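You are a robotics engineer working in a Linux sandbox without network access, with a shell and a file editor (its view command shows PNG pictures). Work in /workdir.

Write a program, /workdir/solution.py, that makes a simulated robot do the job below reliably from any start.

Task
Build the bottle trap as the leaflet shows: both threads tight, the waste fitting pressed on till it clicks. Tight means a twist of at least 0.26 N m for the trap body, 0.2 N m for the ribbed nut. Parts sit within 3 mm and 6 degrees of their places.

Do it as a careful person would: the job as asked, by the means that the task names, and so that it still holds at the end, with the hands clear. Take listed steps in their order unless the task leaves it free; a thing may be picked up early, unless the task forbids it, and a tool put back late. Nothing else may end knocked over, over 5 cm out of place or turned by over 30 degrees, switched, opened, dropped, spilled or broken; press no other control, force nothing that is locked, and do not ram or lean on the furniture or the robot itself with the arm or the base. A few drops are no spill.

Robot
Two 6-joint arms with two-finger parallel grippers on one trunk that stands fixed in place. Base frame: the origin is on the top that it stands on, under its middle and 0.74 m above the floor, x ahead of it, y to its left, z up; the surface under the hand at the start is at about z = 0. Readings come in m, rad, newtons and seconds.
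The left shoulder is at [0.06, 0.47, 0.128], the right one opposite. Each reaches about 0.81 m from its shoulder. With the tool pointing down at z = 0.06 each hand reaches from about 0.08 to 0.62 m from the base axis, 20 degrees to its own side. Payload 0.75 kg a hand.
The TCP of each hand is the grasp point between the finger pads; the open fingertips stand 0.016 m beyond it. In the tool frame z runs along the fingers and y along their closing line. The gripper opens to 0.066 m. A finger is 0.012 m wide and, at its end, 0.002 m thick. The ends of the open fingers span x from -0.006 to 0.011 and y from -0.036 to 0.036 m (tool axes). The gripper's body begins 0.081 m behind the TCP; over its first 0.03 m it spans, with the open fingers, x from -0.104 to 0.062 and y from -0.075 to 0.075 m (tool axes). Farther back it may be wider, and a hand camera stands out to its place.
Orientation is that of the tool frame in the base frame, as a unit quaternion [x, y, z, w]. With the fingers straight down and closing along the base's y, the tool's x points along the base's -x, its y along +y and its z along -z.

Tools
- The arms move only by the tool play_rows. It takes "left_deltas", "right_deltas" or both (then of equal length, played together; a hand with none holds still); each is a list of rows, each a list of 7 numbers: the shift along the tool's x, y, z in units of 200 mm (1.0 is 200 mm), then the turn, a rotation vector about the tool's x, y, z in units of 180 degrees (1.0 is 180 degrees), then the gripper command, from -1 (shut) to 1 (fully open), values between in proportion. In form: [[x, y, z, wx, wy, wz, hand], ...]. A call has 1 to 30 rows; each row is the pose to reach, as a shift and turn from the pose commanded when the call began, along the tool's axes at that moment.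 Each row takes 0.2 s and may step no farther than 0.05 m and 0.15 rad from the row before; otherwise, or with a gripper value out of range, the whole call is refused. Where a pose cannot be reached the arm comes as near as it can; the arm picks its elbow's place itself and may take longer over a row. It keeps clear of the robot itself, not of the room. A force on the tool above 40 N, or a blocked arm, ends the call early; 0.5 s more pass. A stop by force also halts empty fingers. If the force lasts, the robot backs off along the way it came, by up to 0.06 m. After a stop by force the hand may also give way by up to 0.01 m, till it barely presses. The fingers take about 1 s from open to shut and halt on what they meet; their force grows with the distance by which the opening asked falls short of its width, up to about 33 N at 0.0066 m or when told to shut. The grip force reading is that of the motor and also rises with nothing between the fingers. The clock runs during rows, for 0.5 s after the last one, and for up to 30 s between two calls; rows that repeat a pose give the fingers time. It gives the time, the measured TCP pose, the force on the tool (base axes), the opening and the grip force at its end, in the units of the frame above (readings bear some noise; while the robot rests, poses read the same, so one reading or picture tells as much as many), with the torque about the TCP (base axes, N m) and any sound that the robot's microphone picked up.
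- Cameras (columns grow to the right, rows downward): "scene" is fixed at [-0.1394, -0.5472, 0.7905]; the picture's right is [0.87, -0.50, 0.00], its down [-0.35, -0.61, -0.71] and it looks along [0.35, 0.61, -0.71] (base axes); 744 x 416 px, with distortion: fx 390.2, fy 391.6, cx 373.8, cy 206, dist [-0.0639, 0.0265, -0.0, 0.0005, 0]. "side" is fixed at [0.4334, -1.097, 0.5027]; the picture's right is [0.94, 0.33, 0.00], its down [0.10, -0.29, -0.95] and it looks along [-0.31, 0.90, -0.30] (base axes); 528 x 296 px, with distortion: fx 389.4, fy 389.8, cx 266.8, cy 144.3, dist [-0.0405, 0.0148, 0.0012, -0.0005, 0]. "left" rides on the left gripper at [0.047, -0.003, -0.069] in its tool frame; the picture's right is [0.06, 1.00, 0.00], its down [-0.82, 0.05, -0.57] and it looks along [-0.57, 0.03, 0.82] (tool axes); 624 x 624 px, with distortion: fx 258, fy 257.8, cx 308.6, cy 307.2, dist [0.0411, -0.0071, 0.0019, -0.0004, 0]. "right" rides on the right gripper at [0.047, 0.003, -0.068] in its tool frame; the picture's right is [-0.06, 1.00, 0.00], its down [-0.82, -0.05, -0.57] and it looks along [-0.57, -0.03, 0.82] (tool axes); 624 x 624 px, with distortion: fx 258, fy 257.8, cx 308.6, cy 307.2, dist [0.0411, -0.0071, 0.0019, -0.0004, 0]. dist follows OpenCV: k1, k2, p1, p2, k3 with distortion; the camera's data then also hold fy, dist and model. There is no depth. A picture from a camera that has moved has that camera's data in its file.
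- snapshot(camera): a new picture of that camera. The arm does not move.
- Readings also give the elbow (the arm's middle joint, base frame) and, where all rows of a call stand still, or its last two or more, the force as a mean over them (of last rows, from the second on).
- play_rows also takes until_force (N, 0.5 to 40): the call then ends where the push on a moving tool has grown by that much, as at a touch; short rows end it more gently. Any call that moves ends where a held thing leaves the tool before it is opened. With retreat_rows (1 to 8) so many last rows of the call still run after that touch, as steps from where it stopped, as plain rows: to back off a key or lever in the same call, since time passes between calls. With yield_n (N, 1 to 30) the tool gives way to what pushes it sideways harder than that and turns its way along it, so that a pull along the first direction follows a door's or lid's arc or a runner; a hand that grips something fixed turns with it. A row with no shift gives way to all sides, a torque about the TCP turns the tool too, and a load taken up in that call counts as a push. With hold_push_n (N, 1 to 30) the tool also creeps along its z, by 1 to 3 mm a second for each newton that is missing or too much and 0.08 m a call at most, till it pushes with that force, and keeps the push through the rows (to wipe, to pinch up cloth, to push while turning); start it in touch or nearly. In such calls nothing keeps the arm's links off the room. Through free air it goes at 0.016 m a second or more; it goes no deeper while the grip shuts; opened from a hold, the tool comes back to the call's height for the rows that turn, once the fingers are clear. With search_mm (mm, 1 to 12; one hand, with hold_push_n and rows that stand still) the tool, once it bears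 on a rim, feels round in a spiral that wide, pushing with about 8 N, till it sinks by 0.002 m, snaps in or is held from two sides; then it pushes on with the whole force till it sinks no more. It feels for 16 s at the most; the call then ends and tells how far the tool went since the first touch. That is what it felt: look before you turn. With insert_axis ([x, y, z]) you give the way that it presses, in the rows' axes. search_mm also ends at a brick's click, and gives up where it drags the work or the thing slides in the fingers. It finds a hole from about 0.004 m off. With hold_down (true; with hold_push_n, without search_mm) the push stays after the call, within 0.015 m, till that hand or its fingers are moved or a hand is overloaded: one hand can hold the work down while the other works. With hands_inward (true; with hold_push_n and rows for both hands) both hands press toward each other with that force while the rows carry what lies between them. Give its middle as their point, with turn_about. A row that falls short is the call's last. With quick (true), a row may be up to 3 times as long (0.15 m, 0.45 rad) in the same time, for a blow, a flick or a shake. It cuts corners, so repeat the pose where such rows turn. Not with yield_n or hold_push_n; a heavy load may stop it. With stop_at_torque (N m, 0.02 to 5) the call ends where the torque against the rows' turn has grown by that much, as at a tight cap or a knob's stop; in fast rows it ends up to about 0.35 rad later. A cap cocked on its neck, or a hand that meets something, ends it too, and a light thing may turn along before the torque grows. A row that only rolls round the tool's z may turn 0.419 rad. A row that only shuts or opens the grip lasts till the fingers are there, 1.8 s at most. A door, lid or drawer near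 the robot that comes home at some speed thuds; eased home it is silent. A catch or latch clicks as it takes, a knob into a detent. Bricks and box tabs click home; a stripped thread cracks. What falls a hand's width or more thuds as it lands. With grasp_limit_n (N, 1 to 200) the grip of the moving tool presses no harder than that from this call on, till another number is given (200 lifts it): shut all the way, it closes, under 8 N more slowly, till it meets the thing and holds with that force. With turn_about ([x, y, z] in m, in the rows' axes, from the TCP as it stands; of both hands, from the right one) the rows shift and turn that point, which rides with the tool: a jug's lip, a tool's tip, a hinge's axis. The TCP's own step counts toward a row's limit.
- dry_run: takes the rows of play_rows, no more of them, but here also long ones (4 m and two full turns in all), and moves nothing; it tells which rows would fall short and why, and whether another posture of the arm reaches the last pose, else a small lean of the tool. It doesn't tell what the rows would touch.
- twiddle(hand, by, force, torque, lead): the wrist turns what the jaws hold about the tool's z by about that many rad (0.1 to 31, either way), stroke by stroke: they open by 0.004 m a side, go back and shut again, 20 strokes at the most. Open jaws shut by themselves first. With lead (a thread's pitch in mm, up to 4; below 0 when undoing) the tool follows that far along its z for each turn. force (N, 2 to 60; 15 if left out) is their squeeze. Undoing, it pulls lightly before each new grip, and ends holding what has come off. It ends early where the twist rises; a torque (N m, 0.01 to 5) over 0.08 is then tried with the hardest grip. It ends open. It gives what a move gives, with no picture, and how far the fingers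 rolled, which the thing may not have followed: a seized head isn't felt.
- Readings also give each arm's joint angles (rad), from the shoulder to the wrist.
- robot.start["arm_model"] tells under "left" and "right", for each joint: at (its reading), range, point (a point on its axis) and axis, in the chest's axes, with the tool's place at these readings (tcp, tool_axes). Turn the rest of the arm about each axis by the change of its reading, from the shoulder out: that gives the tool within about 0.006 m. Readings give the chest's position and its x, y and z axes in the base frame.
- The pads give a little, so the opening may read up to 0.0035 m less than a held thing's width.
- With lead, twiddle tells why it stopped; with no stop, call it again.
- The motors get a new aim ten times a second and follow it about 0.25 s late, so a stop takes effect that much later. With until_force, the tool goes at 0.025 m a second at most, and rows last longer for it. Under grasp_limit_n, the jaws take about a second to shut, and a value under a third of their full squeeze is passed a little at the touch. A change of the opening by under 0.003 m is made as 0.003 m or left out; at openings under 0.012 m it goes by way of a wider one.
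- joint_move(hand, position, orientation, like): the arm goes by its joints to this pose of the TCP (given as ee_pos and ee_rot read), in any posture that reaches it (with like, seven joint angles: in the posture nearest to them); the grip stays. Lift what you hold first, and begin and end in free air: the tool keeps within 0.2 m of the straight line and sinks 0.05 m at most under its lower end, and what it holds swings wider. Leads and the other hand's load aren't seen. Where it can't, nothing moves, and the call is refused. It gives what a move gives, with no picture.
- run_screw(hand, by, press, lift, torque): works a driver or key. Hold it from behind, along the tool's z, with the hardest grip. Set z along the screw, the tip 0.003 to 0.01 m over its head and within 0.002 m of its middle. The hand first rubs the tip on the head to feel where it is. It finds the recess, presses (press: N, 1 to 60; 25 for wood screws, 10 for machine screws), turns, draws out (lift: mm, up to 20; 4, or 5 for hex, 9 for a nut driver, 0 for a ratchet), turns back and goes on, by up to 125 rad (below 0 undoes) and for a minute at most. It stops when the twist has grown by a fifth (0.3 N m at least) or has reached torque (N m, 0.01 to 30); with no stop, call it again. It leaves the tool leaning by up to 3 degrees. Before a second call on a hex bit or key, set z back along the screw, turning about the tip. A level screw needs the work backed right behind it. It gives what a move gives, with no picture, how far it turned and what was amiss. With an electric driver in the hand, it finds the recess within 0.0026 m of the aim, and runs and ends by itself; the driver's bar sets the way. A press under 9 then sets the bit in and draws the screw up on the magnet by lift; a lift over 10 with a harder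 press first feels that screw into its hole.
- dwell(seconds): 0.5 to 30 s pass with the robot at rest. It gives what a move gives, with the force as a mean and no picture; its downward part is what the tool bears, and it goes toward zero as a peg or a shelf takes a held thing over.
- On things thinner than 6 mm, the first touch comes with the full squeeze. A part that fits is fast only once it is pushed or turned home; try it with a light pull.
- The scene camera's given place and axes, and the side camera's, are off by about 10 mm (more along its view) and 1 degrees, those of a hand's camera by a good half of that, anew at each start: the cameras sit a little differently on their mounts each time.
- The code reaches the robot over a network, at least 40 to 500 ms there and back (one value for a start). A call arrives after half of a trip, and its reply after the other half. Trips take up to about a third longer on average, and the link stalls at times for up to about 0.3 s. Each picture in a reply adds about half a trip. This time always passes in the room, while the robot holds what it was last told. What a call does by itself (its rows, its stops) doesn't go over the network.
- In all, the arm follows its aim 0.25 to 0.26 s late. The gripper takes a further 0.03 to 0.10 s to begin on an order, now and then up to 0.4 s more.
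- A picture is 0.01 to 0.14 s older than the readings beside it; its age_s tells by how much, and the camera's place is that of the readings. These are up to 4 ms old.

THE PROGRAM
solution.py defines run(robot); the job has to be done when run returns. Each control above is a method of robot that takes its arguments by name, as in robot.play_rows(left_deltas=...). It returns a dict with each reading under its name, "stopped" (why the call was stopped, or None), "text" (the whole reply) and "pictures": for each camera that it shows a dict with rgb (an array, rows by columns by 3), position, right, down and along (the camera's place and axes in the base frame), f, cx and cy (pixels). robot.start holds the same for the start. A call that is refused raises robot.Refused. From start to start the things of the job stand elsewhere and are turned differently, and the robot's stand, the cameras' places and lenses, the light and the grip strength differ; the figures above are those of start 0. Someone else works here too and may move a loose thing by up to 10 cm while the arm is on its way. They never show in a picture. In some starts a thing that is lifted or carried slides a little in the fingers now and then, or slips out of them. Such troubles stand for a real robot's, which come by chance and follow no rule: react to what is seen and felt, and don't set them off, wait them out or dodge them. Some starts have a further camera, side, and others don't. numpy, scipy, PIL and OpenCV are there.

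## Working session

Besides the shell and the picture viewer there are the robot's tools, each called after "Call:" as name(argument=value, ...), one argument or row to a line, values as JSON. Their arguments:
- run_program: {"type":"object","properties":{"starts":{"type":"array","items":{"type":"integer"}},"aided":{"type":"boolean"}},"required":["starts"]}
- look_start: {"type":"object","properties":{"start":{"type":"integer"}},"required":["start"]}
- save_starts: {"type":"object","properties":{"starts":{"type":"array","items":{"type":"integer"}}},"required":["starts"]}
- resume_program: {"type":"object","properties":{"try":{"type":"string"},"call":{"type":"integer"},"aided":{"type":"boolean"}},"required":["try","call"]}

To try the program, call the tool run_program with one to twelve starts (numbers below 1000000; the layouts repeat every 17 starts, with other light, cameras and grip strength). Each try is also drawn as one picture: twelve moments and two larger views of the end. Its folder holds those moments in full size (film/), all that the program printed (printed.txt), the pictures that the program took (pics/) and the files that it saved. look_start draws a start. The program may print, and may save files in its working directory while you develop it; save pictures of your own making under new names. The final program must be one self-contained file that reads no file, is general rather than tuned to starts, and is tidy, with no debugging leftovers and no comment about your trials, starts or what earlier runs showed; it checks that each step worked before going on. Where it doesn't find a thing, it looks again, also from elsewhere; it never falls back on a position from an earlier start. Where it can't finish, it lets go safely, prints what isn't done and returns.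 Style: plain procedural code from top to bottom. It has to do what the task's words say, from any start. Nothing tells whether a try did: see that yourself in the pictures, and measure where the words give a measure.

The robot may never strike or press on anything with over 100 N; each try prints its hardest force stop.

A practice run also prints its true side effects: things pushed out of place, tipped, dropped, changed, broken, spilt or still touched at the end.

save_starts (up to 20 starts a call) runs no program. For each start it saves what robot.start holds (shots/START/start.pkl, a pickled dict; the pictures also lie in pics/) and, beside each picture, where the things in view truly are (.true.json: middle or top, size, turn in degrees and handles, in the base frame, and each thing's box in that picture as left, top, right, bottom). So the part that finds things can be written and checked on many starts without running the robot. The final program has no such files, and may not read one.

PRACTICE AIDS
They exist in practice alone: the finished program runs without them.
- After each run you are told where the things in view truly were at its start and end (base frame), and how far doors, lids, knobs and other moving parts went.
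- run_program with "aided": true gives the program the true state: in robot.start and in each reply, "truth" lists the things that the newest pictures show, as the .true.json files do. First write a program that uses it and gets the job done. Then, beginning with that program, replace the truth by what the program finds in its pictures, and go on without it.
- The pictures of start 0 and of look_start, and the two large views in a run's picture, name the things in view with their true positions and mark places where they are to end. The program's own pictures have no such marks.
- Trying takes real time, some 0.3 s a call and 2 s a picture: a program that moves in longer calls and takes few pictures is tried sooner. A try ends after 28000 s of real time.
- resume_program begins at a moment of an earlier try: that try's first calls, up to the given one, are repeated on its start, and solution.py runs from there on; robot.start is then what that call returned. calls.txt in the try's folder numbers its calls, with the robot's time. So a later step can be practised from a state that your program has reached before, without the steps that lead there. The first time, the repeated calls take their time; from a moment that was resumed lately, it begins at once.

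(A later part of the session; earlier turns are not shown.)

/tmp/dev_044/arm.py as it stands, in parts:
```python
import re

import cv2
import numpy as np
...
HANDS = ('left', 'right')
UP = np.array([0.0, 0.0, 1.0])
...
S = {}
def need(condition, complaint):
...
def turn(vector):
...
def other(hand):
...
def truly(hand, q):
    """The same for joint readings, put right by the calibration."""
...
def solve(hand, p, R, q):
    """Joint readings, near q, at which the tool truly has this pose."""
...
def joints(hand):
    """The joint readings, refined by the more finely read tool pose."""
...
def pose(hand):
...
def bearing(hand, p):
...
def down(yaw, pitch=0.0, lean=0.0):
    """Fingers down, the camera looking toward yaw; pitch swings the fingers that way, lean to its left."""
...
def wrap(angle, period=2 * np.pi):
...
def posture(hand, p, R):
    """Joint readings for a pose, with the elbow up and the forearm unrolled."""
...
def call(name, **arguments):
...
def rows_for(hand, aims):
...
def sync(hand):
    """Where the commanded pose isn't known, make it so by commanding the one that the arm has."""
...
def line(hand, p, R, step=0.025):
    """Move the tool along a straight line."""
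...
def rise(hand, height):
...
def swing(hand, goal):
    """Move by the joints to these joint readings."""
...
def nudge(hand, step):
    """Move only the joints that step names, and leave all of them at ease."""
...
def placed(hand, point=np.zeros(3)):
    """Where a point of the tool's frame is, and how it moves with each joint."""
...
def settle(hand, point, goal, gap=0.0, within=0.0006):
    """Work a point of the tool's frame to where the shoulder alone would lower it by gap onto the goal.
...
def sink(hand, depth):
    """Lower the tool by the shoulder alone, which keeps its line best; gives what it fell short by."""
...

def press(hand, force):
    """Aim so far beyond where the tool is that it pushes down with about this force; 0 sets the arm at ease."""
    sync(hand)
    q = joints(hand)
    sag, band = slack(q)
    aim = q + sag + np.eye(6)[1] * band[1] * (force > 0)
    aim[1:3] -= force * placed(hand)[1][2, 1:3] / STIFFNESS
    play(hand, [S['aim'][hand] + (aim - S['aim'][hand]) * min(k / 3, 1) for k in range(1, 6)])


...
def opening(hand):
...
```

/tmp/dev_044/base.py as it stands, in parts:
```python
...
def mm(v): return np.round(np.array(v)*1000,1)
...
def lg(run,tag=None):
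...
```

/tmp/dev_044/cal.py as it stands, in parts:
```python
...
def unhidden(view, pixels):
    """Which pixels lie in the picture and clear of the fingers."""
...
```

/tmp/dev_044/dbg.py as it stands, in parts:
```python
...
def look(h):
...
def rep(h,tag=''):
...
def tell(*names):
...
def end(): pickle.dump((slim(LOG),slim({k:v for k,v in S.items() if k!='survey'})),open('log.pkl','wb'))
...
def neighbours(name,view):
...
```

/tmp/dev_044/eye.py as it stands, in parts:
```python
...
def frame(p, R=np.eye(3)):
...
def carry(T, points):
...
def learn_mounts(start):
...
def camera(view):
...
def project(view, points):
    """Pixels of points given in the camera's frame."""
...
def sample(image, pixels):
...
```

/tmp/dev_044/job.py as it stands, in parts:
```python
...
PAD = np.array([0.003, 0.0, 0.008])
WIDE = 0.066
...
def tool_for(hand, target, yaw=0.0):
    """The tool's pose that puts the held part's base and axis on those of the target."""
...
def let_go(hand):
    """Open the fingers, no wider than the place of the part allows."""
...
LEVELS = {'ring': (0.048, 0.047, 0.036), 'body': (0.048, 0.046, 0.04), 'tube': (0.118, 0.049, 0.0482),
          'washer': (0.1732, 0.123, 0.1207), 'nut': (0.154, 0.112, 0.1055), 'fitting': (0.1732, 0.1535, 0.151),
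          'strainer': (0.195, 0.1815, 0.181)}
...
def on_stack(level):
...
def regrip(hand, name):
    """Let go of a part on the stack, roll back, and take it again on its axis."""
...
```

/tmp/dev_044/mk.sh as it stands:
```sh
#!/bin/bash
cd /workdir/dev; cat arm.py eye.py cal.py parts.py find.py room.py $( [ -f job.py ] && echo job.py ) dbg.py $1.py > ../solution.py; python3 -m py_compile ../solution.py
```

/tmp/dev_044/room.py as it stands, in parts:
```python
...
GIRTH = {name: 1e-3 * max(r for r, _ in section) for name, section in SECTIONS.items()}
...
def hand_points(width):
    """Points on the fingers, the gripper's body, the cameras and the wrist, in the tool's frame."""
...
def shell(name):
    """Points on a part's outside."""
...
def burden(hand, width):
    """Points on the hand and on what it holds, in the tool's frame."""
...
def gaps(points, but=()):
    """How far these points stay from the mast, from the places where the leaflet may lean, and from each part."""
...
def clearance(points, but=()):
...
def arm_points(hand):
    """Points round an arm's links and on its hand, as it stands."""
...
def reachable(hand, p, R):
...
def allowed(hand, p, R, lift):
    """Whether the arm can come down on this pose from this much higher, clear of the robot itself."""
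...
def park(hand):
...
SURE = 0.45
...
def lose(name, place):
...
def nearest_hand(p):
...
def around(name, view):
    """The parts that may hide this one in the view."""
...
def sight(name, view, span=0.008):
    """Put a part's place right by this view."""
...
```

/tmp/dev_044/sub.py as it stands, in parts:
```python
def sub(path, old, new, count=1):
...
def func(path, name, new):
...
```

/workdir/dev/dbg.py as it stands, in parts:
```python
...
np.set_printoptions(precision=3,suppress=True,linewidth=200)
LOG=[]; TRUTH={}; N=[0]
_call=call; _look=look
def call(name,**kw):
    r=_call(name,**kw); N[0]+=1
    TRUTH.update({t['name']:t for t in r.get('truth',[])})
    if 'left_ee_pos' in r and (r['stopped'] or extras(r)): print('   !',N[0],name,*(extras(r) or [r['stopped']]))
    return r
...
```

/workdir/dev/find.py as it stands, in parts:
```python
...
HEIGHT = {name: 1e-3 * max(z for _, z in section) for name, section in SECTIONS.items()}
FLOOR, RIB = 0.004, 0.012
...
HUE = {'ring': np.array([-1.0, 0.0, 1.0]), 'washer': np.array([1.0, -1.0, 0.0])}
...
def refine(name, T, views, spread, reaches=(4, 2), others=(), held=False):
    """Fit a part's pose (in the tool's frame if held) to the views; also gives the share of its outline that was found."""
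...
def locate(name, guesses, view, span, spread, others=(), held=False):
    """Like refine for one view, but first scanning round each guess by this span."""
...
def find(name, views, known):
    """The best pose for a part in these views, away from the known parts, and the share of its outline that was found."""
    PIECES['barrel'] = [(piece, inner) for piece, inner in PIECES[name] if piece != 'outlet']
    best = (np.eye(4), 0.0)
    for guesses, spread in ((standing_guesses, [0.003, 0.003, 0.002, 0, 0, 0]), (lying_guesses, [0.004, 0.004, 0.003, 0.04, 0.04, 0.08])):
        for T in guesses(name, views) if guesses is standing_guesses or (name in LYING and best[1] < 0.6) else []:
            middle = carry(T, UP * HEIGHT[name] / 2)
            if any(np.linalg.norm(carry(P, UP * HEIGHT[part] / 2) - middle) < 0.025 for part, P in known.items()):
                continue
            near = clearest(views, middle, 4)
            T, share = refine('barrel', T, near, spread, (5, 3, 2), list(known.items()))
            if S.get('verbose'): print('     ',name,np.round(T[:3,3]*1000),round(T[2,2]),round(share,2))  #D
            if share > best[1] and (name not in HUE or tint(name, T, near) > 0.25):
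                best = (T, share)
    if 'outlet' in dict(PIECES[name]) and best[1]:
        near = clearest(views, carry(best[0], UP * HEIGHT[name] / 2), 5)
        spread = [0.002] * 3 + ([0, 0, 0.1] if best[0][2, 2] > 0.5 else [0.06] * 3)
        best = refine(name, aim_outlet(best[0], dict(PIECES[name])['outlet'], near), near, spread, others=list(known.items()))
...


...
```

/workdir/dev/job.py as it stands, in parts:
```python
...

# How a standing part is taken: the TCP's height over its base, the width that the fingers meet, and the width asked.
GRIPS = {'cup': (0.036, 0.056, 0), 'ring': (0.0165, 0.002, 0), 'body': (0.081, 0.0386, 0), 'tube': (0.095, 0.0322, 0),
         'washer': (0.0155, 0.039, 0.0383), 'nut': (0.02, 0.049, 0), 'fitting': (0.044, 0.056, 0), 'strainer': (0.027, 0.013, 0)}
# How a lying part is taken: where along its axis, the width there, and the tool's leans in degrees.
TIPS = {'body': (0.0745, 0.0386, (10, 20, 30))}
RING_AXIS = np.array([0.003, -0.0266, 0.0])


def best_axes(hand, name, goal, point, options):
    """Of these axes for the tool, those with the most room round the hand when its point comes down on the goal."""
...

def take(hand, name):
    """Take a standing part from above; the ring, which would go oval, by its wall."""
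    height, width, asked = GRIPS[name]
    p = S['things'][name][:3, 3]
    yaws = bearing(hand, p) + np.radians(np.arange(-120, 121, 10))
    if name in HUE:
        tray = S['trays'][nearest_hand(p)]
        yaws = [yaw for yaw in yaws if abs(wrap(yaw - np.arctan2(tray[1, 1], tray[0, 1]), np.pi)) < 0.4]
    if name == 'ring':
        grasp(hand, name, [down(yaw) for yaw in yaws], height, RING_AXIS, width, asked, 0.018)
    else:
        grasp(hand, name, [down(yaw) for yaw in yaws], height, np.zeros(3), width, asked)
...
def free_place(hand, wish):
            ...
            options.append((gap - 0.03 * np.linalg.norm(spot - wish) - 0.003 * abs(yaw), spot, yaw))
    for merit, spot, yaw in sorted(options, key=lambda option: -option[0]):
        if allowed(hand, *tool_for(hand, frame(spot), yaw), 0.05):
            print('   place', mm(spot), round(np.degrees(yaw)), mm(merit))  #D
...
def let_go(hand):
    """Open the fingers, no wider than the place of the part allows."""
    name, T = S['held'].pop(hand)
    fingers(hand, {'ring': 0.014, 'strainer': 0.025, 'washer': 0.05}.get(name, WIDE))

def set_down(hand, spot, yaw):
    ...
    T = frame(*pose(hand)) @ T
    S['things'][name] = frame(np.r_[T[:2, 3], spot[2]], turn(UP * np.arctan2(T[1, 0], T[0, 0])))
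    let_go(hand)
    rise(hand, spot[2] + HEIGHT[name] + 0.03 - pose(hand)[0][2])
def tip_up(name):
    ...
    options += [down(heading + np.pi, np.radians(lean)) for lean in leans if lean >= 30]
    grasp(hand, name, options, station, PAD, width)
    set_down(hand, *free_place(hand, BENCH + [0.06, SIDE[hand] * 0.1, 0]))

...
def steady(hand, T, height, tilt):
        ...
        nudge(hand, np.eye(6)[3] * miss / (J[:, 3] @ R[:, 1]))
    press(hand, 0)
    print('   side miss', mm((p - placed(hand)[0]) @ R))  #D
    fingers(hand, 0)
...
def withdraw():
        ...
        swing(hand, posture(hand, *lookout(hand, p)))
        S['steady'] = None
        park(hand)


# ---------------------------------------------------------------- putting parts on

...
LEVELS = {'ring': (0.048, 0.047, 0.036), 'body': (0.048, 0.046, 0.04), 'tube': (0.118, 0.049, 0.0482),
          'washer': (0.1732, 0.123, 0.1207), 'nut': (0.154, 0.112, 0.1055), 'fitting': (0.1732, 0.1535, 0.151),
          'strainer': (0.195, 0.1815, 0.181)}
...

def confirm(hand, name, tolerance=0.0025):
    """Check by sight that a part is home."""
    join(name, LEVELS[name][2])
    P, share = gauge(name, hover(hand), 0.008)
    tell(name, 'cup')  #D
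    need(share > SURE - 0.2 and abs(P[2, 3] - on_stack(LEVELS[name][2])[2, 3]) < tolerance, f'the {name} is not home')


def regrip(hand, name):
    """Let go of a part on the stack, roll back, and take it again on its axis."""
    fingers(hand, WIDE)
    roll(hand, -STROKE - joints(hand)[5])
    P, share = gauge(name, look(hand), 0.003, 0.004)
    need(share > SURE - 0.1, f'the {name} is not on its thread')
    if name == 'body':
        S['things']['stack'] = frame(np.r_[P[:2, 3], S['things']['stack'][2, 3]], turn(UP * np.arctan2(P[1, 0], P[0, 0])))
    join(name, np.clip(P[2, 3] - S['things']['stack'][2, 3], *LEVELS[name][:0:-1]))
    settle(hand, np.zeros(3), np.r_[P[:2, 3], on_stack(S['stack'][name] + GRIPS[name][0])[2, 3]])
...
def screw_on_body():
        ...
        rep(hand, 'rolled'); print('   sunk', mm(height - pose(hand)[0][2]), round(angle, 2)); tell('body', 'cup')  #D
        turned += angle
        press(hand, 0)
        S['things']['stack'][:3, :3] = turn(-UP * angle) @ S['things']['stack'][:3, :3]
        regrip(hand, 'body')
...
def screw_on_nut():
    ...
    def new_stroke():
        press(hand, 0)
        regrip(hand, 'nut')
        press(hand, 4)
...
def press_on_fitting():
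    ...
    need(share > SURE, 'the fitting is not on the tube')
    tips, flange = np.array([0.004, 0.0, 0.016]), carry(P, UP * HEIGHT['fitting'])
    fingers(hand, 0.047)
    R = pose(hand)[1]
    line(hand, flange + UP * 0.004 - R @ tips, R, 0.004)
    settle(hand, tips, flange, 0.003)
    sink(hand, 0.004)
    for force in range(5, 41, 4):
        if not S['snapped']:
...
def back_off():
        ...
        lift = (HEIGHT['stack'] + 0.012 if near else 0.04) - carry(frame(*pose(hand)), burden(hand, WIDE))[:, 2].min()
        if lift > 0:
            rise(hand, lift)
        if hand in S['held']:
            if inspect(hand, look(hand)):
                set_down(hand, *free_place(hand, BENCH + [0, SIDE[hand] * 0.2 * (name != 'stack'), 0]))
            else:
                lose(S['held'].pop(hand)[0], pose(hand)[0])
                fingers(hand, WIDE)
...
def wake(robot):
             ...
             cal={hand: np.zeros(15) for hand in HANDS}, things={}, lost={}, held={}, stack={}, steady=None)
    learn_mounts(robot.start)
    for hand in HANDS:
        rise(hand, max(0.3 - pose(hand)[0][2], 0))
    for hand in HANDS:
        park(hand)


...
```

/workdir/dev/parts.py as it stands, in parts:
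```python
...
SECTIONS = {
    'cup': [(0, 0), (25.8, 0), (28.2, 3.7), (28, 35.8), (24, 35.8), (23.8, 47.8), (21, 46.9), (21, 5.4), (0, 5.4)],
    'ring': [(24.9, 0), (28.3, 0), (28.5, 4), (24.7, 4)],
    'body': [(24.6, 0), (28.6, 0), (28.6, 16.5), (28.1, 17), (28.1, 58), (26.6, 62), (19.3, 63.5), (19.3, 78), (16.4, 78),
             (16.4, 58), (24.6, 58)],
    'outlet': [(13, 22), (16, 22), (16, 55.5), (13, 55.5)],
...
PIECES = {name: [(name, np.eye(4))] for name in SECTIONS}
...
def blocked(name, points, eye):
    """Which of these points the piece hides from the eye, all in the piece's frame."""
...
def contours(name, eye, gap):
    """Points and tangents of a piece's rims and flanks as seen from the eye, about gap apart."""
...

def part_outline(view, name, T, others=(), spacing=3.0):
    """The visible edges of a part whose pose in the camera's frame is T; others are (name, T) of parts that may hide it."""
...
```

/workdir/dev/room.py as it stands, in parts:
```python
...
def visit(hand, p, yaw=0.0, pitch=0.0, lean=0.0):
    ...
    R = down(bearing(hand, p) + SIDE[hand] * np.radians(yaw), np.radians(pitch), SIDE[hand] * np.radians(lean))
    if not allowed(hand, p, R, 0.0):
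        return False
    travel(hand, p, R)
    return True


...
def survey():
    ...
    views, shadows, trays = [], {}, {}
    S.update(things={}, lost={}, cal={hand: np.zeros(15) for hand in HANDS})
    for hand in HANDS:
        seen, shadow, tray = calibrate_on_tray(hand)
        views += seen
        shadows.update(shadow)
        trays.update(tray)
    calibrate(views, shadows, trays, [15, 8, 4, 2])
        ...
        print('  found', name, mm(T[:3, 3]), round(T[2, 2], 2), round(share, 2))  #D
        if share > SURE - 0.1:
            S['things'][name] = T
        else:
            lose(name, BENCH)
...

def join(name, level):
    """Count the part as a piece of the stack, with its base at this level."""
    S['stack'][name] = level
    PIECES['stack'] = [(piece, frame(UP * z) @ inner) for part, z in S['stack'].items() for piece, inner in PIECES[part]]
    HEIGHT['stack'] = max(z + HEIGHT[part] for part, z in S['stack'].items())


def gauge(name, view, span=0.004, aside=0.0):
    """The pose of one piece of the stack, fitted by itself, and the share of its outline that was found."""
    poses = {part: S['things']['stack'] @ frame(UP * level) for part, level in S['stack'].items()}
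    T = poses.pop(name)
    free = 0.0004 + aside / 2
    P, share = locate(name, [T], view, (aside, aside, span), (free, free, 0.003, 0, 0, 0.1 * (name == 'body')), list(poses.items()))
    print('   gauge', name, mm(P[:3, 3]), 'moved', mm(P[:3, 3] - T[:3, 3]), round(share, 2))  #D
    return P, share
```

```bash
cd /workdir/dev; cat > /tmp/ed3.py <<'EOF'
from sub import *
# ---- parts: shared visibility
func('parts.py','part_outline','''
def in_sight(view, points, parts):
    """Which points of the camera's frame are hidden neither by the fingers nor by these parts, given as (name, pose)."""
    keep = (points[:, 2] > 0.02) & unhidden(view, project(view, points))
    for part, where in parts:
        for piece, inner in PIECES[part]:
            back = np.linalg.inv(where @ inner)
            keep[keep] = ~blocked(piece, carry(back, points[keep]), back[:3, 3])
    return keep


def part_outline(view, name, T, others=(), spacing=3.0):
    """The visible edges of a part whose pose in the camera's frame is T, among other parts that may hide it."""
    eye = np.linalg.inv(T)[:3, 3]
    gap = max(0.0012, spacing * np.linalg.norm(eye) / view['lens'][0])
    points, tangents = [], []
    for piece, inner in PIECES[name]:
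        p, t = contours(piece, carry(np.linalg.inv(inner), eye), gap)
        points.append(carry(inner, p))
        tangents.append(t @ inner[:3, :3].T)
    points, tangents = np.vstack(points), np.vstack(tangents)
    keep = in_sight(view, carry(T, points), [(name, T), *others])
    return view, points[keep], tangents[keep], 0
''')
func('find.py','tint','''
def tint(name, T, views, others=()):
    """Whether a rubber ring's own colour shows along its top."""
    r = 1e-3 * np.mean([r for r, _ in SECTIONS[name]])
    angles = np.radians(np.arange(0, 360, 10))
    colours = [np.zeros(3)]
    for view in views:
        eye = np.linalg.inv(camera(view))
        points = carry(eye @ T, np.c_[r * np.cos(angles), r * np.sin(angles), np.full(36, HEIGHT[name])])
        keep = in_sight(view, points, [(part, eye @ where) for part, where in others])
        colours += list(sample(view['rgb'], project(view, points)[None])[0][keep])
    colours = np.array(colours, float)
    return np.median(colours @ HUE[name] / (colours.max(1) + 10)) > 0.25
''')
sub('find.py',"tint(name, T, near) > 0.25","tint(name, T, near)")
# ---- room
func('room.py','allowed','''
def passable(hand, path):
    """Whether the arm can follow this path of joint readings clear of the robot itself."""
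    sync(hand)
    rows = np.array(rows_for(hand, path)[hand + '_deltas'])
    for before, row in zip(rows, rows[1:]):
        if np.linalg.norm(row[3:6] - before[3:6]) > 1:
            row[3:6] *= 1 - 2 / np.linalg.norm(row[3:6])
    text = call('dry_run', **{hand + '_deltas': rows.tolist()})['text']
    if 'fall short' in text: print('   dry', mm(truly(hand, path[-1])[0]), text[:38], text[text.find('('):][:120])  #D
    return 'fall short' not in text


def route(hand, p, R, lift=0.0):
    """A way up, across and down by at least lift to a pose, as postures; None where there is none.

    It goes no higher than it takes to keep as clear of everything as at its ends, and round the mast if need be.
    """
    if not (reachable(hand, p, R) and reachable(hand, p + UP * lift, R)):
        return None
    p0, R0 = pose(hand)
    points, neighbour = burden(hand, opening(hand)), cKDTree(arm_points(other(hand)))

    def margins(path):
        swept = np.vstack([carry(frame(*truly(hand, q)[:2]), points) for q in path])
        return np.r_[gaps(swept), swept[:, 2].min() - 0.015, neighbour.query(swept, distance_upper_bound=0.05)[0].min() - 0.015]

    def spaced(way):
        counts = [3, *[24 // (len(way) - 3)] * (len(way) - 3), 3]
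        return np.vstack([np.linspace(a, b, count + 1)[1:] for a, b, count in zip(way, way[1:], counts)])

    first, last, ways = joints(hand), posture(hand, p, R), []
    wanted = np.minimum(np.minimum(margins([first]), margins([last])) - 0.003, 0.022)
    for height in np.arange(min(p0[2], p[2], 0.3), 0.31, 0.015):
        ends = [np.r_[end[:2], max(end[2], height)] for end in (p0, p + UP * lift)]
        if ways and not (reachable(hand, ends[0], R0) and reachable(hand, ends[1], R)):
            break
        a, b = solve(hand, ends[0], R0, first), posture(hand, ends[1], R)
        middle, axes, _ = truly(hand, (a + b) / 2)
        hubs = [np.array([0.2, np.clip(y, -0.25, 0.25), middle[2]]) for y in (middle[1], max(p0[1], p[1], key=abs))]
        for detour in [[], *([posture(hand, hub, axes)] for hub in hubs if reachable(hand, hub, axes))]:
            way = [first, a, *detour, b, last]
            lack = np.maximum(wanted - margins(spaced(way)), 0)
            ways.append((max(lack[0] / 2, lack[1:].max()) + 0.015 * height + 0.001 * len(detour), lack, way))
            if lack[0] < 0.002:
                break
        if lack.max() < 0.002:
            break
    for _, lack, way in sorted(ways, key=lambda option: option[0])[:3]:
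        if passable(hand, spaced(way)):
            if lack.max() > 0.006 or len(way) > 4: print('   route', hand, len(way), 'lack', mm(lack), mm(p), 'height', mm(truly(hand, way[1])[0][2]))  #D
            return way[1:]
    return None
''')
func('room.py','travel','''
def travel(hand, p, R, way=None):
    way = way or route(hand, p, R)
    need(way, f'a place is beyond the {hand} arm')
    top, axes, _ = truly(hand, way[0])
    if top[2] > pose(hand)[0][2] + 0.001:
        line(hand, top, axes)
    for q in way[1:-1]:
        swing(hand, q)
    if truly(hand, way[-2])[0][2] > p[2] + 0.001:
        line(hand, p, R)
''')
sub('room.py',"""    if not allowed(hand, p, R, 0.0):
        return False
    travel(hand, p, R)
    return True
""","""    way = route(hand, p, R)
    if way:
        travel(hand, p, R, way)
    return bool(way)
""")
sub('room.py',"""    S.update(things={}, lost={}, cal={hand: np.zeros(15) for hand in HANDS})
""","""    S.update(things={}, lost={}, cal={hand: np.zeros(15) for hand in HANDS})
    for hand in HANDS:
        rise(hand, max(0.3 - pose(hand)[0][2], 0))
    for hand in HANDS:
        park(hand)
""")
sub('room.py',"        if share > SURE - 0.1:\n            S['things'][name] = T\n        else:","        if share > SURE:\n            S['things'][name] = T\n        else:")
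sub('room.py',"        if share > SURE - 0.1:\n            S['things'][name] = T\n            return","        if share > SURE:\n            S['things'][name] = T\n            return")
func('room.py','inspect','''
def check_neighbours(name, view):
    """Make sure that the parts round this one, as far as the view shows them, are where they were."""
    eye = np.linalg.inv(camera(view))
    for part, T in list(S['things'].items()):
        others = around(part, view)
        if part == name or (part == 'stack' and S['steady']) or np.linalg.norm(T[:3, 3] - S['things'][name][:3, 3]) > 0.2:
            continue
        if len(part_outline(view, part, eye @ T, [(thing, eye @ P) for thing, P in others])[1]) > 60:
            if refine(part, T, [view], (0.002, 0.002, 0.001, 0, 0, 0), others=others)[1] < 0.2:
                lose(part, T[:3, 3])
                raise RuntimeError(f'the {part} is not where it was')


def inspect(hand, view):
    """See how the part sits in the fingers; tells whether it is there."""
    name, T = S['held'][hand]
    spread = (0.002, 0.002, 0.002, 0.05, 0.05, 0.05)
    P, share = locate(name, [T], view, (0.004, 0.004, 0.004), spread, held=True)
    if name in HUE:
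        level, plain = locate(name, [T], view, (0.004, 0.004, 0.004), (0.002, 0.002, 0.002, 0, 0, 0), held=True)
        if plain > share - 0.08:
            P, share = level, plain
    if share < SURE:
        pad = frame(PAD)
        pivoted = [pad @ frame(0, turn([0, angle, 0])) @ np.linalg.inv(pad) @ T for angle in np.arange(-0.45, 0.5, 0.1)]
        P, share = locate(name, pivoted, view, (0.006, 0.002, 0.008), spread, held=True)
    print('   held', name, mm(P[:3, 3]), 'tilt', np.degrees(P[:2, 2]).round(1), 'moved', mm(P[:3, 3] - T[:3, 3]), 'w', opening(hand), round(share, 2))  #D
    if share >= SURE:
        S['held'][hand] = name, P
    return share >= SURE
''')
func('room.py','join','''
def join(name, level):
    """Count the part as a piece of the stack, with its base at this level; with None, no longer."""
    S['stack'] = {part: z for part, z in {**S['stack'], name: level}.items() if z is not None}
    PIECES['stack'] = [(piece, frame(UP * z) @ inner) for part, z in S['stack'].items() for piece, inner in PIECES[part]]
    HEIGHT['stack'] = max(z + HEIGHT[part] for part, z in S['stack'].items())


def upright(T):
    return frame(T[:3, 3], turn(UP * np.arctan2(T[1, 0], T[0, 0])))


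def rest_of_stack(name):
    return [(part, S['things']['stack'] @ frame(UP * level)) for part, level in S['stack'].items() if part != name]
''')
func('room.py','gauge','''
def gauge(name, view, span=0.004, aside=0.0):
    """The pose of one piece of the stack, fitted by itself, and the share of its outline that was found."""
    T, others = S['things']['stack'] @ frame(UP * S['stack'][name]), rest_of_stack(name)
    free = 0.0004 + aside / 2
    P, share = locate(name, [T], view, (aside, aside, span), (free, free, 0.003, 0, 0, 0.1 * (name == 'body')), others)
    print('   gauge', name, mm(P[:3, 3]), 'moved', mm(P[:3, 3] - T[:3, 3]), round(share, 2), name in HUE and tint(name, P, [view], others))  #D
    return P, share * (name not in HUE or tint(name, P, [view], others))
''')
sub('arm.py',"import re\n\n","")
sub('arm.py','''def press(hand, force):''','''def ease(hand, height=0.002):
    """Lift the tool a little by the shoulder alone."""
    nudge(hand, np.eye(6)[1] * height / placed(hand)[1][2, 1])


def press(hand, force):''')
# ---- job
sub('job.py',"""# How a standing part is taken: the TCP's height over its base, the width that the fingers meet, and the width asked.
GRIPS = {'cup': (0.036, 0.056, 0), 'ring': (0.0165, 0.002, 0), 'body': (0.081, 0.0386, 0), 'tube': (0.095, 0.0322, 0),
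         'washer': (0.0155, 0.039, 0.0383), 'nut': (0.02, 0.049, 0), 'fitting': (0.044, 0.056, 0), 'strainer': (0.027, 0.013, 0)}
""","""# How a standing part is taken: the TCP's height over its base, and the width that the fingers meet.
GRIPS = {'cup': (0.036, 0.056), 'ring': (0.0165, 0.003), 'body': (0.081, 0.0386), 'tube': (0.095, 0.0322),
         'washer': (0.017, 0.003), 'nut': (0.02, 0.049), 'fitting': (0.044, 0.056), 'strainer': (0.027, 0.013)}
""")
sub('job.py',"""TIPS = {'body': (0.0745, 0.0386, (10, 20, 30))}
RING_AXIS = np.array([0.003, -0.0266, 0.0])
""","""TIPS = {'body': (0.0745, 0.0386, (10, 20, 30)), 'tube': (0.1, 0.0322, (10, 20, 30, 40)), 'fitting': (0.034, 0.0466, (35, 45)),
        'cup': (0.024, 0.056, (45,)), 'nut': (0.015, 0.049, (45,))}
""")
func('job.py','best_axes','''
def best_grip(hand, name, goal, options):
    """Of these axes and points of the tool, those with the most room round the hand when the point comes down on the goal."""
    def merit(option):
        R, point = option
        points = carry(frame(goal - R @ point, R), hand_points(WIDE))
        room = min(clearance(points + UP * lift, [name]) for lift in (0, 0.03, 0.06))
        return min(room, 0.02) - 0.002 * abs(wrap(np.arctan2(-R[1, 0], -R[0, 0]) - bearing(hand, goal)))
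    for R, point in sorted(options, key=merit, reverse=True):
        if route(hand, goal - R @ point, R, 0.06):
            print('   axes', name, 'yaw', round(np.degrees(wrap(np.arctan2(-R[1, 0], -R[0, 0]) - bearing(hand, goal)))), 'z', R[:, 2], 'merit', mm(merit((R, point))))  #D
            return R, point
    raise RuntimeError(f'the {hand} hand cannot get at the {name}')
''')
func('job.py','grasp','''
def grasp(hand, name, options, station, width):
    """Bring a point of the tool to this station on the part's axis, shut the fingers and lift the part."""
    def goal():
        return carry(S['things'][name], UP * station)

    R, point = best_grip(hand, name, goal(), options)
    top = carry(S['things'][name], shell(name))[:, 2].max()
    fingers(hand, WIDE)
    travel(hand, np.r_[(goal() - R @ point)[:2], top + 0.04], R)
    view = look(hand)
    sight(name, view)
    neighbours(name, view)  #D
    check_neighbours(name, view)
    line(hand, np.r_[(goal() - R @ point)[:2], max(goal()[2], top + 0.016) + 0.008], R)
    sight(name, look(hand), 0.003)
    fingers(hand, 0.016 if name in HUE else WIDE)
    line(hand, goal() - R @ point, R, 0.004)
    settle(hand, point, goal())
    T = np.linalg.inv(frame(*pose(hand))) @ S['things'][name]
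    T[1, 3] += point[1] - carry(T, UP * station)[1]
    fingers(hand, 0)
    rep(hand, 'shut')  #D
    need(-0.006 < opening(hand) - width < 0.004, f'the fingers did not meet the {name}')
    S['held'][hand] = name, T
    del S['things'][name]
    rise(hand, 0.03)
    need(inspect(hand, look(hand)), f'the {name} is not in the fingers')
''')
func('job.py','take','''
def take(hand, name):
    """Take a standing part from above; a rubber ring, which would go oval, by its wall where that overhangs the tray's rib."""
    p = S['things'][name][:3, 3]
    yaws, points = bearing(hand, p) + np.radians(np.arange(-120, 121, 10)), [np.zeros(3)]
    if name in HUE:
        points = [np.array([0.0035, side * 1e-3 * np.mean(SECTIONS[name], 0)[0], 0]) for side in (-1, 1)]
        tray = S['trays'][nearest_hand(p)]
        yaws = [yaw for yaw in yaws if p[2] < (FLOOR + RIB) / 2 or abs(wrap(yaw - np.arctan2(tray[1, 1], tray[0, 1]), np.pi)) < 0.6]
    grasp(hand, name, [(down(yaw), point) for yaw in yaws for point in points], *GRIPS[name])
''')
sub('job.py',"""    for merit, spot, yaw in sorted(options, key=lambda option: -option[0]):
        if allowed(hand, *tool_for(hand, frame(spot), yaw), 0.05):""","""    options = [option for option in sorted(options, key=lambda option: -option[0]) if reachable(hand, *tool_for(hand, frame(option[1]), option[2]))]
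    for merit, spot, yaw in options[:40]:
        if route(hand, *tool_for(hand, frame(spot), yaw), 0.05):""")
sub('job.py',"""    fingers(hand, {'ring': 0.014, 'strainer': 0.025, 'washer': 0.05}.get(name, WIDE))""","""    fingers(hand, {'ring': 0.014, 'washer': 0.014, 'strainer': 0.025}.get(name, WIDE))""")
sub('job.py',"    name, T = S['held'].pop(hand)\n    fingers(hand, {","    name, _ = S['held'].pop(hand)\n    fingers(hand, {")
sub('job.py',"""    S['things'][name] = frame(np.r_[T[:2, 3], spot[2]], turn(UP * np.arctan2(T[1, 0], T[0, 0])))
""","""    S['things'][name] = upright(frame(np.r_[T[:2, 3], spot[2]], T[:3, :3]))
""")
sub('job.py',"""    grasp(hand, name, options, station, PAD, width)
""","""    grasp(hand, name, [(R, PAD) for R in options], station, width)
""")
sub('job.py',"""        S['steady'] = None
        park(hand)
""","""        S['steady'] = None
        if 'stack' in S['things']:
            S['things']['stack'] = upright(S['things']['stack'])
        park(hand)
""")
sub('job.py',"'washer': (0.1732, 0.123, 0.1207)","'washer': (0.1732, 0.172, 0.1207)")
func('job.py','hover','''
def hover(hand, yaw=0.0):
    """Lift the hand off the stack and look down on it."""
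    if hand in S['held']:
        let_go(hand)
    p = on_stack(HEIGHT['stack'] + 0.03)[:3, 3]
    if np.linalg.norm((p - pose(hand)[0])[:2]) < 0.04 and p[2] > pose(hand)[0][2] + 0.003:
        rise(hand, p[2] - pose(hand)[0][2])
    fingers(hand, WIDE)
    travel(hand, p, down(bearing(hand, p) + yaw))
    view = look(hand)
    sight('stack', view)
    return view


def touch(hand, level, width, R):
    """Set both fingertips, this far apart, down on the stack at this level; gives what they fell short by."""
    tips, goal = np.array([0.004, 0.0, 0.016]), on_stack(level)[:3, 3]
    line(hand, pose(hand)[0], R)
    fingers(hand, width)
    line(hand, goal + UP * 0.005 - R @ tips, R, 0.004)
    settle(hand, tips, goal, 0.004)
    return sink(hand, 0.004)


def push_down(hand, name, view):
    """Where a rubber ring has caught on its way, push it down, beginning at its high side; tells whether it was seen."""
    entry, _, home = LEVELS[name]
    guesses = [on_stack(level) for level in np.arange(home + 0.008, entry + 0.004, 0.008)]
    guesses += [on_stack(entry - 0.005) @ frame(0, turn([0.3 * np.cos(way), 0.3 * np.sin(way), 0])) for way in np.arange(8) * np.pi / 4]
    P, share = locate(name, guesses, view, (0.002, 0.002, 0.004), (0.002, 0.002, 0.002, 0.1, 0.1, 0), rest_of_stack(name))
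    print('   caught', name, mm(P[:3, 3]), 'tilt', np.degrees(P[:2, 2]).round(1), round(share, 2))  #D
    if share < SURE - 0.1 or not tint(name, P, [view], rest_of_stack(name)):
        return False
    toward = bearing(hand, P[:3, 3])
    R = down(toward + wrap(np.arctan2(P[1, 2], P[0, 2]) + np.pi / 2 - toward, np.pi))
    if touch(hand, entry + HEIGHT[name] - 0.002, 2 * GIRTH[name] - 0.005, R) < 0.003 and sink(hand, 0.006) < 0.003:
        line(hand, on_stack(home + HEIGHT[name] + 0.001)[:3, 3] - R @ [0.004, 0, 0.016], R, 0.004)
    fingers(hand, WIDE)
    return True
''')
func('job.py','confirm','''
def confirm(hand, name, tolerance=0.0025):
    """Check by sight, from several sides if need be, that a part is home; one that isn't on the stack is lost."""
    join(name, LEVELS[name][2])
    seen = False
    for yaw in (0.0, 1.2, -1.2):
        view = hover(hand, yaw)
        P, share = gauge(name, view, 0.008)
        tell(name, 'cup')  #D
        if share > SURE - 0.15 and abs(P[2, 3] - on_stack(LEVELS[name][2])[2, 3]) < tolerance:
            return
        seen = push_down(hand, name, view) if name in HUE else seen or share > SURE - 0.15
    if not seen:
        join(name, None)
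        lose(name, on_stack(0)[:3, 3])
    raise RuntimeError(f'the {name} is not home')
''')
sub('job.py','''    """Let go of a part on the stack, roll back, and take it again on its axis."""
    fingers(hand, WIDE)
''','''    """Take the load off a part on the stack, let go, roll back, and take it again on its axis."""
    press(hand, 0)
    ease(hand)
    fingers(hand, WIDE)
''')
sub('job.py',"P, share = gauge(name, look(hand), 0.003, 0.004)\n    need(share > SURE - 0.1,","P, share = gauge(name, look(hand), 0.003, 0.008 if name == 'body' else 0.004)\n    need(share > SURE - 0.15,")
sub('job.py',"        S['things']['stack'] = frame(np.r_[P[:2, 3], S['things']['stack'][2, 3]], turn(UP * np.arctan2(P[1, 0], P[0, 0])))","        S['things']['stack'] = upright(frame(np.r_[P[:2, 3], S['things']['stack'][2, 3]], P[:3, :3]))")
sub('job.py',"        turned += angle\n        press(hand, 0)\n","        turned += angle\n")
sub('job.py',"        press(hand, 0)\n        regrip(hand, 'nut')","        regrip(hand, 'nut')")
sub('job.py',"""    tips, flange = np.array([0.004, 0.0, 0.016]), carry(P, UP * HEIGHT['fitting'])
    fingers(hand, 0.047)
    R = pose(hand)[1]
    line(hand, flange + UP * 0.004 - R @ tips, R, 0.004)
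    settle(hand, tips, flange, 0.003)
    sink(hand, 0.004)
""","""    touch(hand, P[2, 3] - on_stack(0)[2, 3] + HEIGHT['fitting'] - 0.001, 0.047, pose(hand)[1])
""")
sub('job.py',"""        if lift > 0:
            rise(hand, lift)
        if hand in S['held']:
            if inspect(hand, look(hand)):""","""        if lift > 0:
            rise(hand, lift)
        p, R = pose(hand)
        if gaps(carry(frame(p, R), burden(hand, WIDE)))[0] < 0:
            line(hand, p + 0.04 * np.r_[p[:2], 0] / np.linalg.norm(p[:2]), R)
        if hand in S['held']:
            if inspect(hand, look(hand)) or opening(hand) > 0.005:""")
sub('job.py',"""    learn_mounts(robot.start)
    for hand in HANDS:
        rise(hand, max(0.3 - pose(hand)[0][2], 0))
    for hand in HANDS:
        park(hand)
""","""    learn_mounts(robot.start)
""")
# ---- dbg: quiet
sub('dbg.py',"LOG=[]; TRUTH={}; N=[0]","""LOG=[]; TRUTH={}; N=[0]
import builtins
_log=open('log.txt','w')
def print(*a,**k):
    builtins.print(*a,**k,file=_log,flush=True)
    if a and str(a[0]).startswith(('Trouble','Not done','The bottle','cpu','>>')): builtins.print(' '.join(map(str,a))[:100],flush=True)""")
EOF
PYTHONPATH=. python3 /tmp/ed3.py && ./mk.sh e0 && grep -n "allowed\|best_axes\|RING_AXIS" *.py | grep -v "^e[0-9]"; cat > /tmp/a.py <<'EOF'
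exec(open('/workdir/dev/base.py').read()); exec(open('/workdir/dev/job.py').read())
L=lg('044_start23','5')
def touch(*a): print('touch',a[1:3],np.degrees(np.arctan2(-a[3][1,0],-a[3][0,0]))); return 1
def fingers(*a): pass
for v in [v for v in L if v['n'] in (479,498)]:
    S['held']={}
    print(gauge('washer',v,0.008)[1]); print(push_down('left','washer',v))
L=lg('043_start1','5')
for v in [v for v in L if 370<v['n']<378]:
    print(gauge('washer',v,0.008)[1]); print(push_down('right','washer',v))
L=lg('043_start1','2')
for v in [v for v in L if 183<v['n']<189]:
    print(gauge('ring',v,0.008)[1]); print(push_down('left','ring',v))
EOF
python3 /tmp/a.py
```

```text
   gauge washer [166.9  -0.9 118. ] moved [ 0.3 -0.1 -2.3] 0.52 False
0.0
   caught washer [167.3  -0.9 166.8] tilt [-16.3  -4.7] 0.73
touch (0.1772, 0.034) -73.95943885547003
True
   gauge washer [166.5  -1.1 118.2] moved [-0.1 -0.3 -2.1] 0.55 False
0.0
   caught washer [167.1  -1.3 166.6] tilt [-15.7  -4.5] 0.71
touch (0.1772, 0.034) -73.89595240487247
True
   gauge washer [163.4  -1.5 119. ] moved [-0.2 -0.1 -1.6] 0.72 True
0.7159455490893042
   caught washer [163.2  -2.  122.7] tilt [-0.3  0.4] 0.7
touch (0.1772, 0.034) 33.651344582120245
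True
   gauge ring [165.5   0.5  35.8] moved [ 0.  -0.  -0.6] 0.8 True
0.801270075108949
   caught ring [165.4   1.2  41.1] tilt [-13.6  -0.2] 0.61
False
```

```bash
cd /workdir; ls; ls dev; wc -l dev/*.py solution.py; cat dev/mk.sh; ls runs | tail -20
```

```text
__pycache__
dev
pics
runs
shots
solution.py
start0
arm.py
base.py
cal.py
cal1.py
cal_0.pkl
cal_12.pkl
cal_13.pkl
cal_19.pkl
cal_3.pkl
cal_5.pkl
cal_6.pkl
closeups.pkl
dbg.py
e0.py
e1.py
e2.py
e3.py
e4.py
e5.py
e6.py
e7.py
e8.py
eye.py
f1.py
f2.py
f3.py
f4.py
f5.py
f6.py
find.py
job.py
kin0.py
kin1.py
known_12.pkl
lib0.py
lib1.py
mean_12_left.npy
mean_12_right.npy
mean_1_left.npy
mean_1_right.npy
mk.sh
mont.py
off.py
old
p1.py
p2.py
parts.py
plot.py
r1.py
r2.py
r3.py
r4.py
r5.py
raw.pkl
room.py
sec.pkl
sfm.py
show.py
sub.py
t1.py
t2.py
t3.py
t4.py
t5.py
t6.py
   281 dev/arm.py
    23 dev/base.py
    84 dev/cal.py
    45 dev/cal1.py
    63 dev/dbg.py
     1 dev/e0.py
    23 dev/e1.py
     7 dev/e2.py
    20 dev/e3.py
    11 dev/e4.py
    16 dev/e5.py
    23 dev/e6.py
    18 dev/e7.py
     9 dev/e8.py
   136 dev/eye.py
    33 dev/f1.py
    27 dev/f2.py
    10 dev/f3.py
    55 dev/f4.py
    57 dev/f5.py
    28 dev/f6.py
   216 dev/find.py
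   533 dev/job.py
    32 dev/kin0.py
    48 dev/kin1.py
    21 dev/lib0.py
   112 dev/lib1.py
    18 dev/mont.py
    24 dev/off.py
    23 dev/p1.py
    13 dev/p2.py
   104 dev/parts.py
    12 dev/plot.py
    19 dev/r1.py
    37 dev/r2.py
    11 dev/r3.py
    14 dev/r4.py
    40 dev/r5.py
   320 dev/room.py
   101 dev/sfm.py
    11 dev/show.py
    12 dev/sub.py
     8 dev/t1.py
    21 dev/t2.py
     6 dev/t3.py
    25 dev/t4.py
    14 dev/t5.py
    15 dev/t6.py
  1738 solution.py
  4518 total
#!/bin/bash
cd /workdir/dev; cat arm.py eye.py cal.py parts.py find.py room.py $( [ -f job.py ] && echo job.py ) dbg.py $1.py > ../solution.py; python3 -m py_compile ../solution.py
034_start5
035_start5
036_start5
037_start5
038_start5
039_start5
040_start5
041_start5
042_start5
043_start1
043_start12
044_start21
044_start22
044_start23
044_start27
044_start31
044_start32
044_start33
044_start35
045_start35
```

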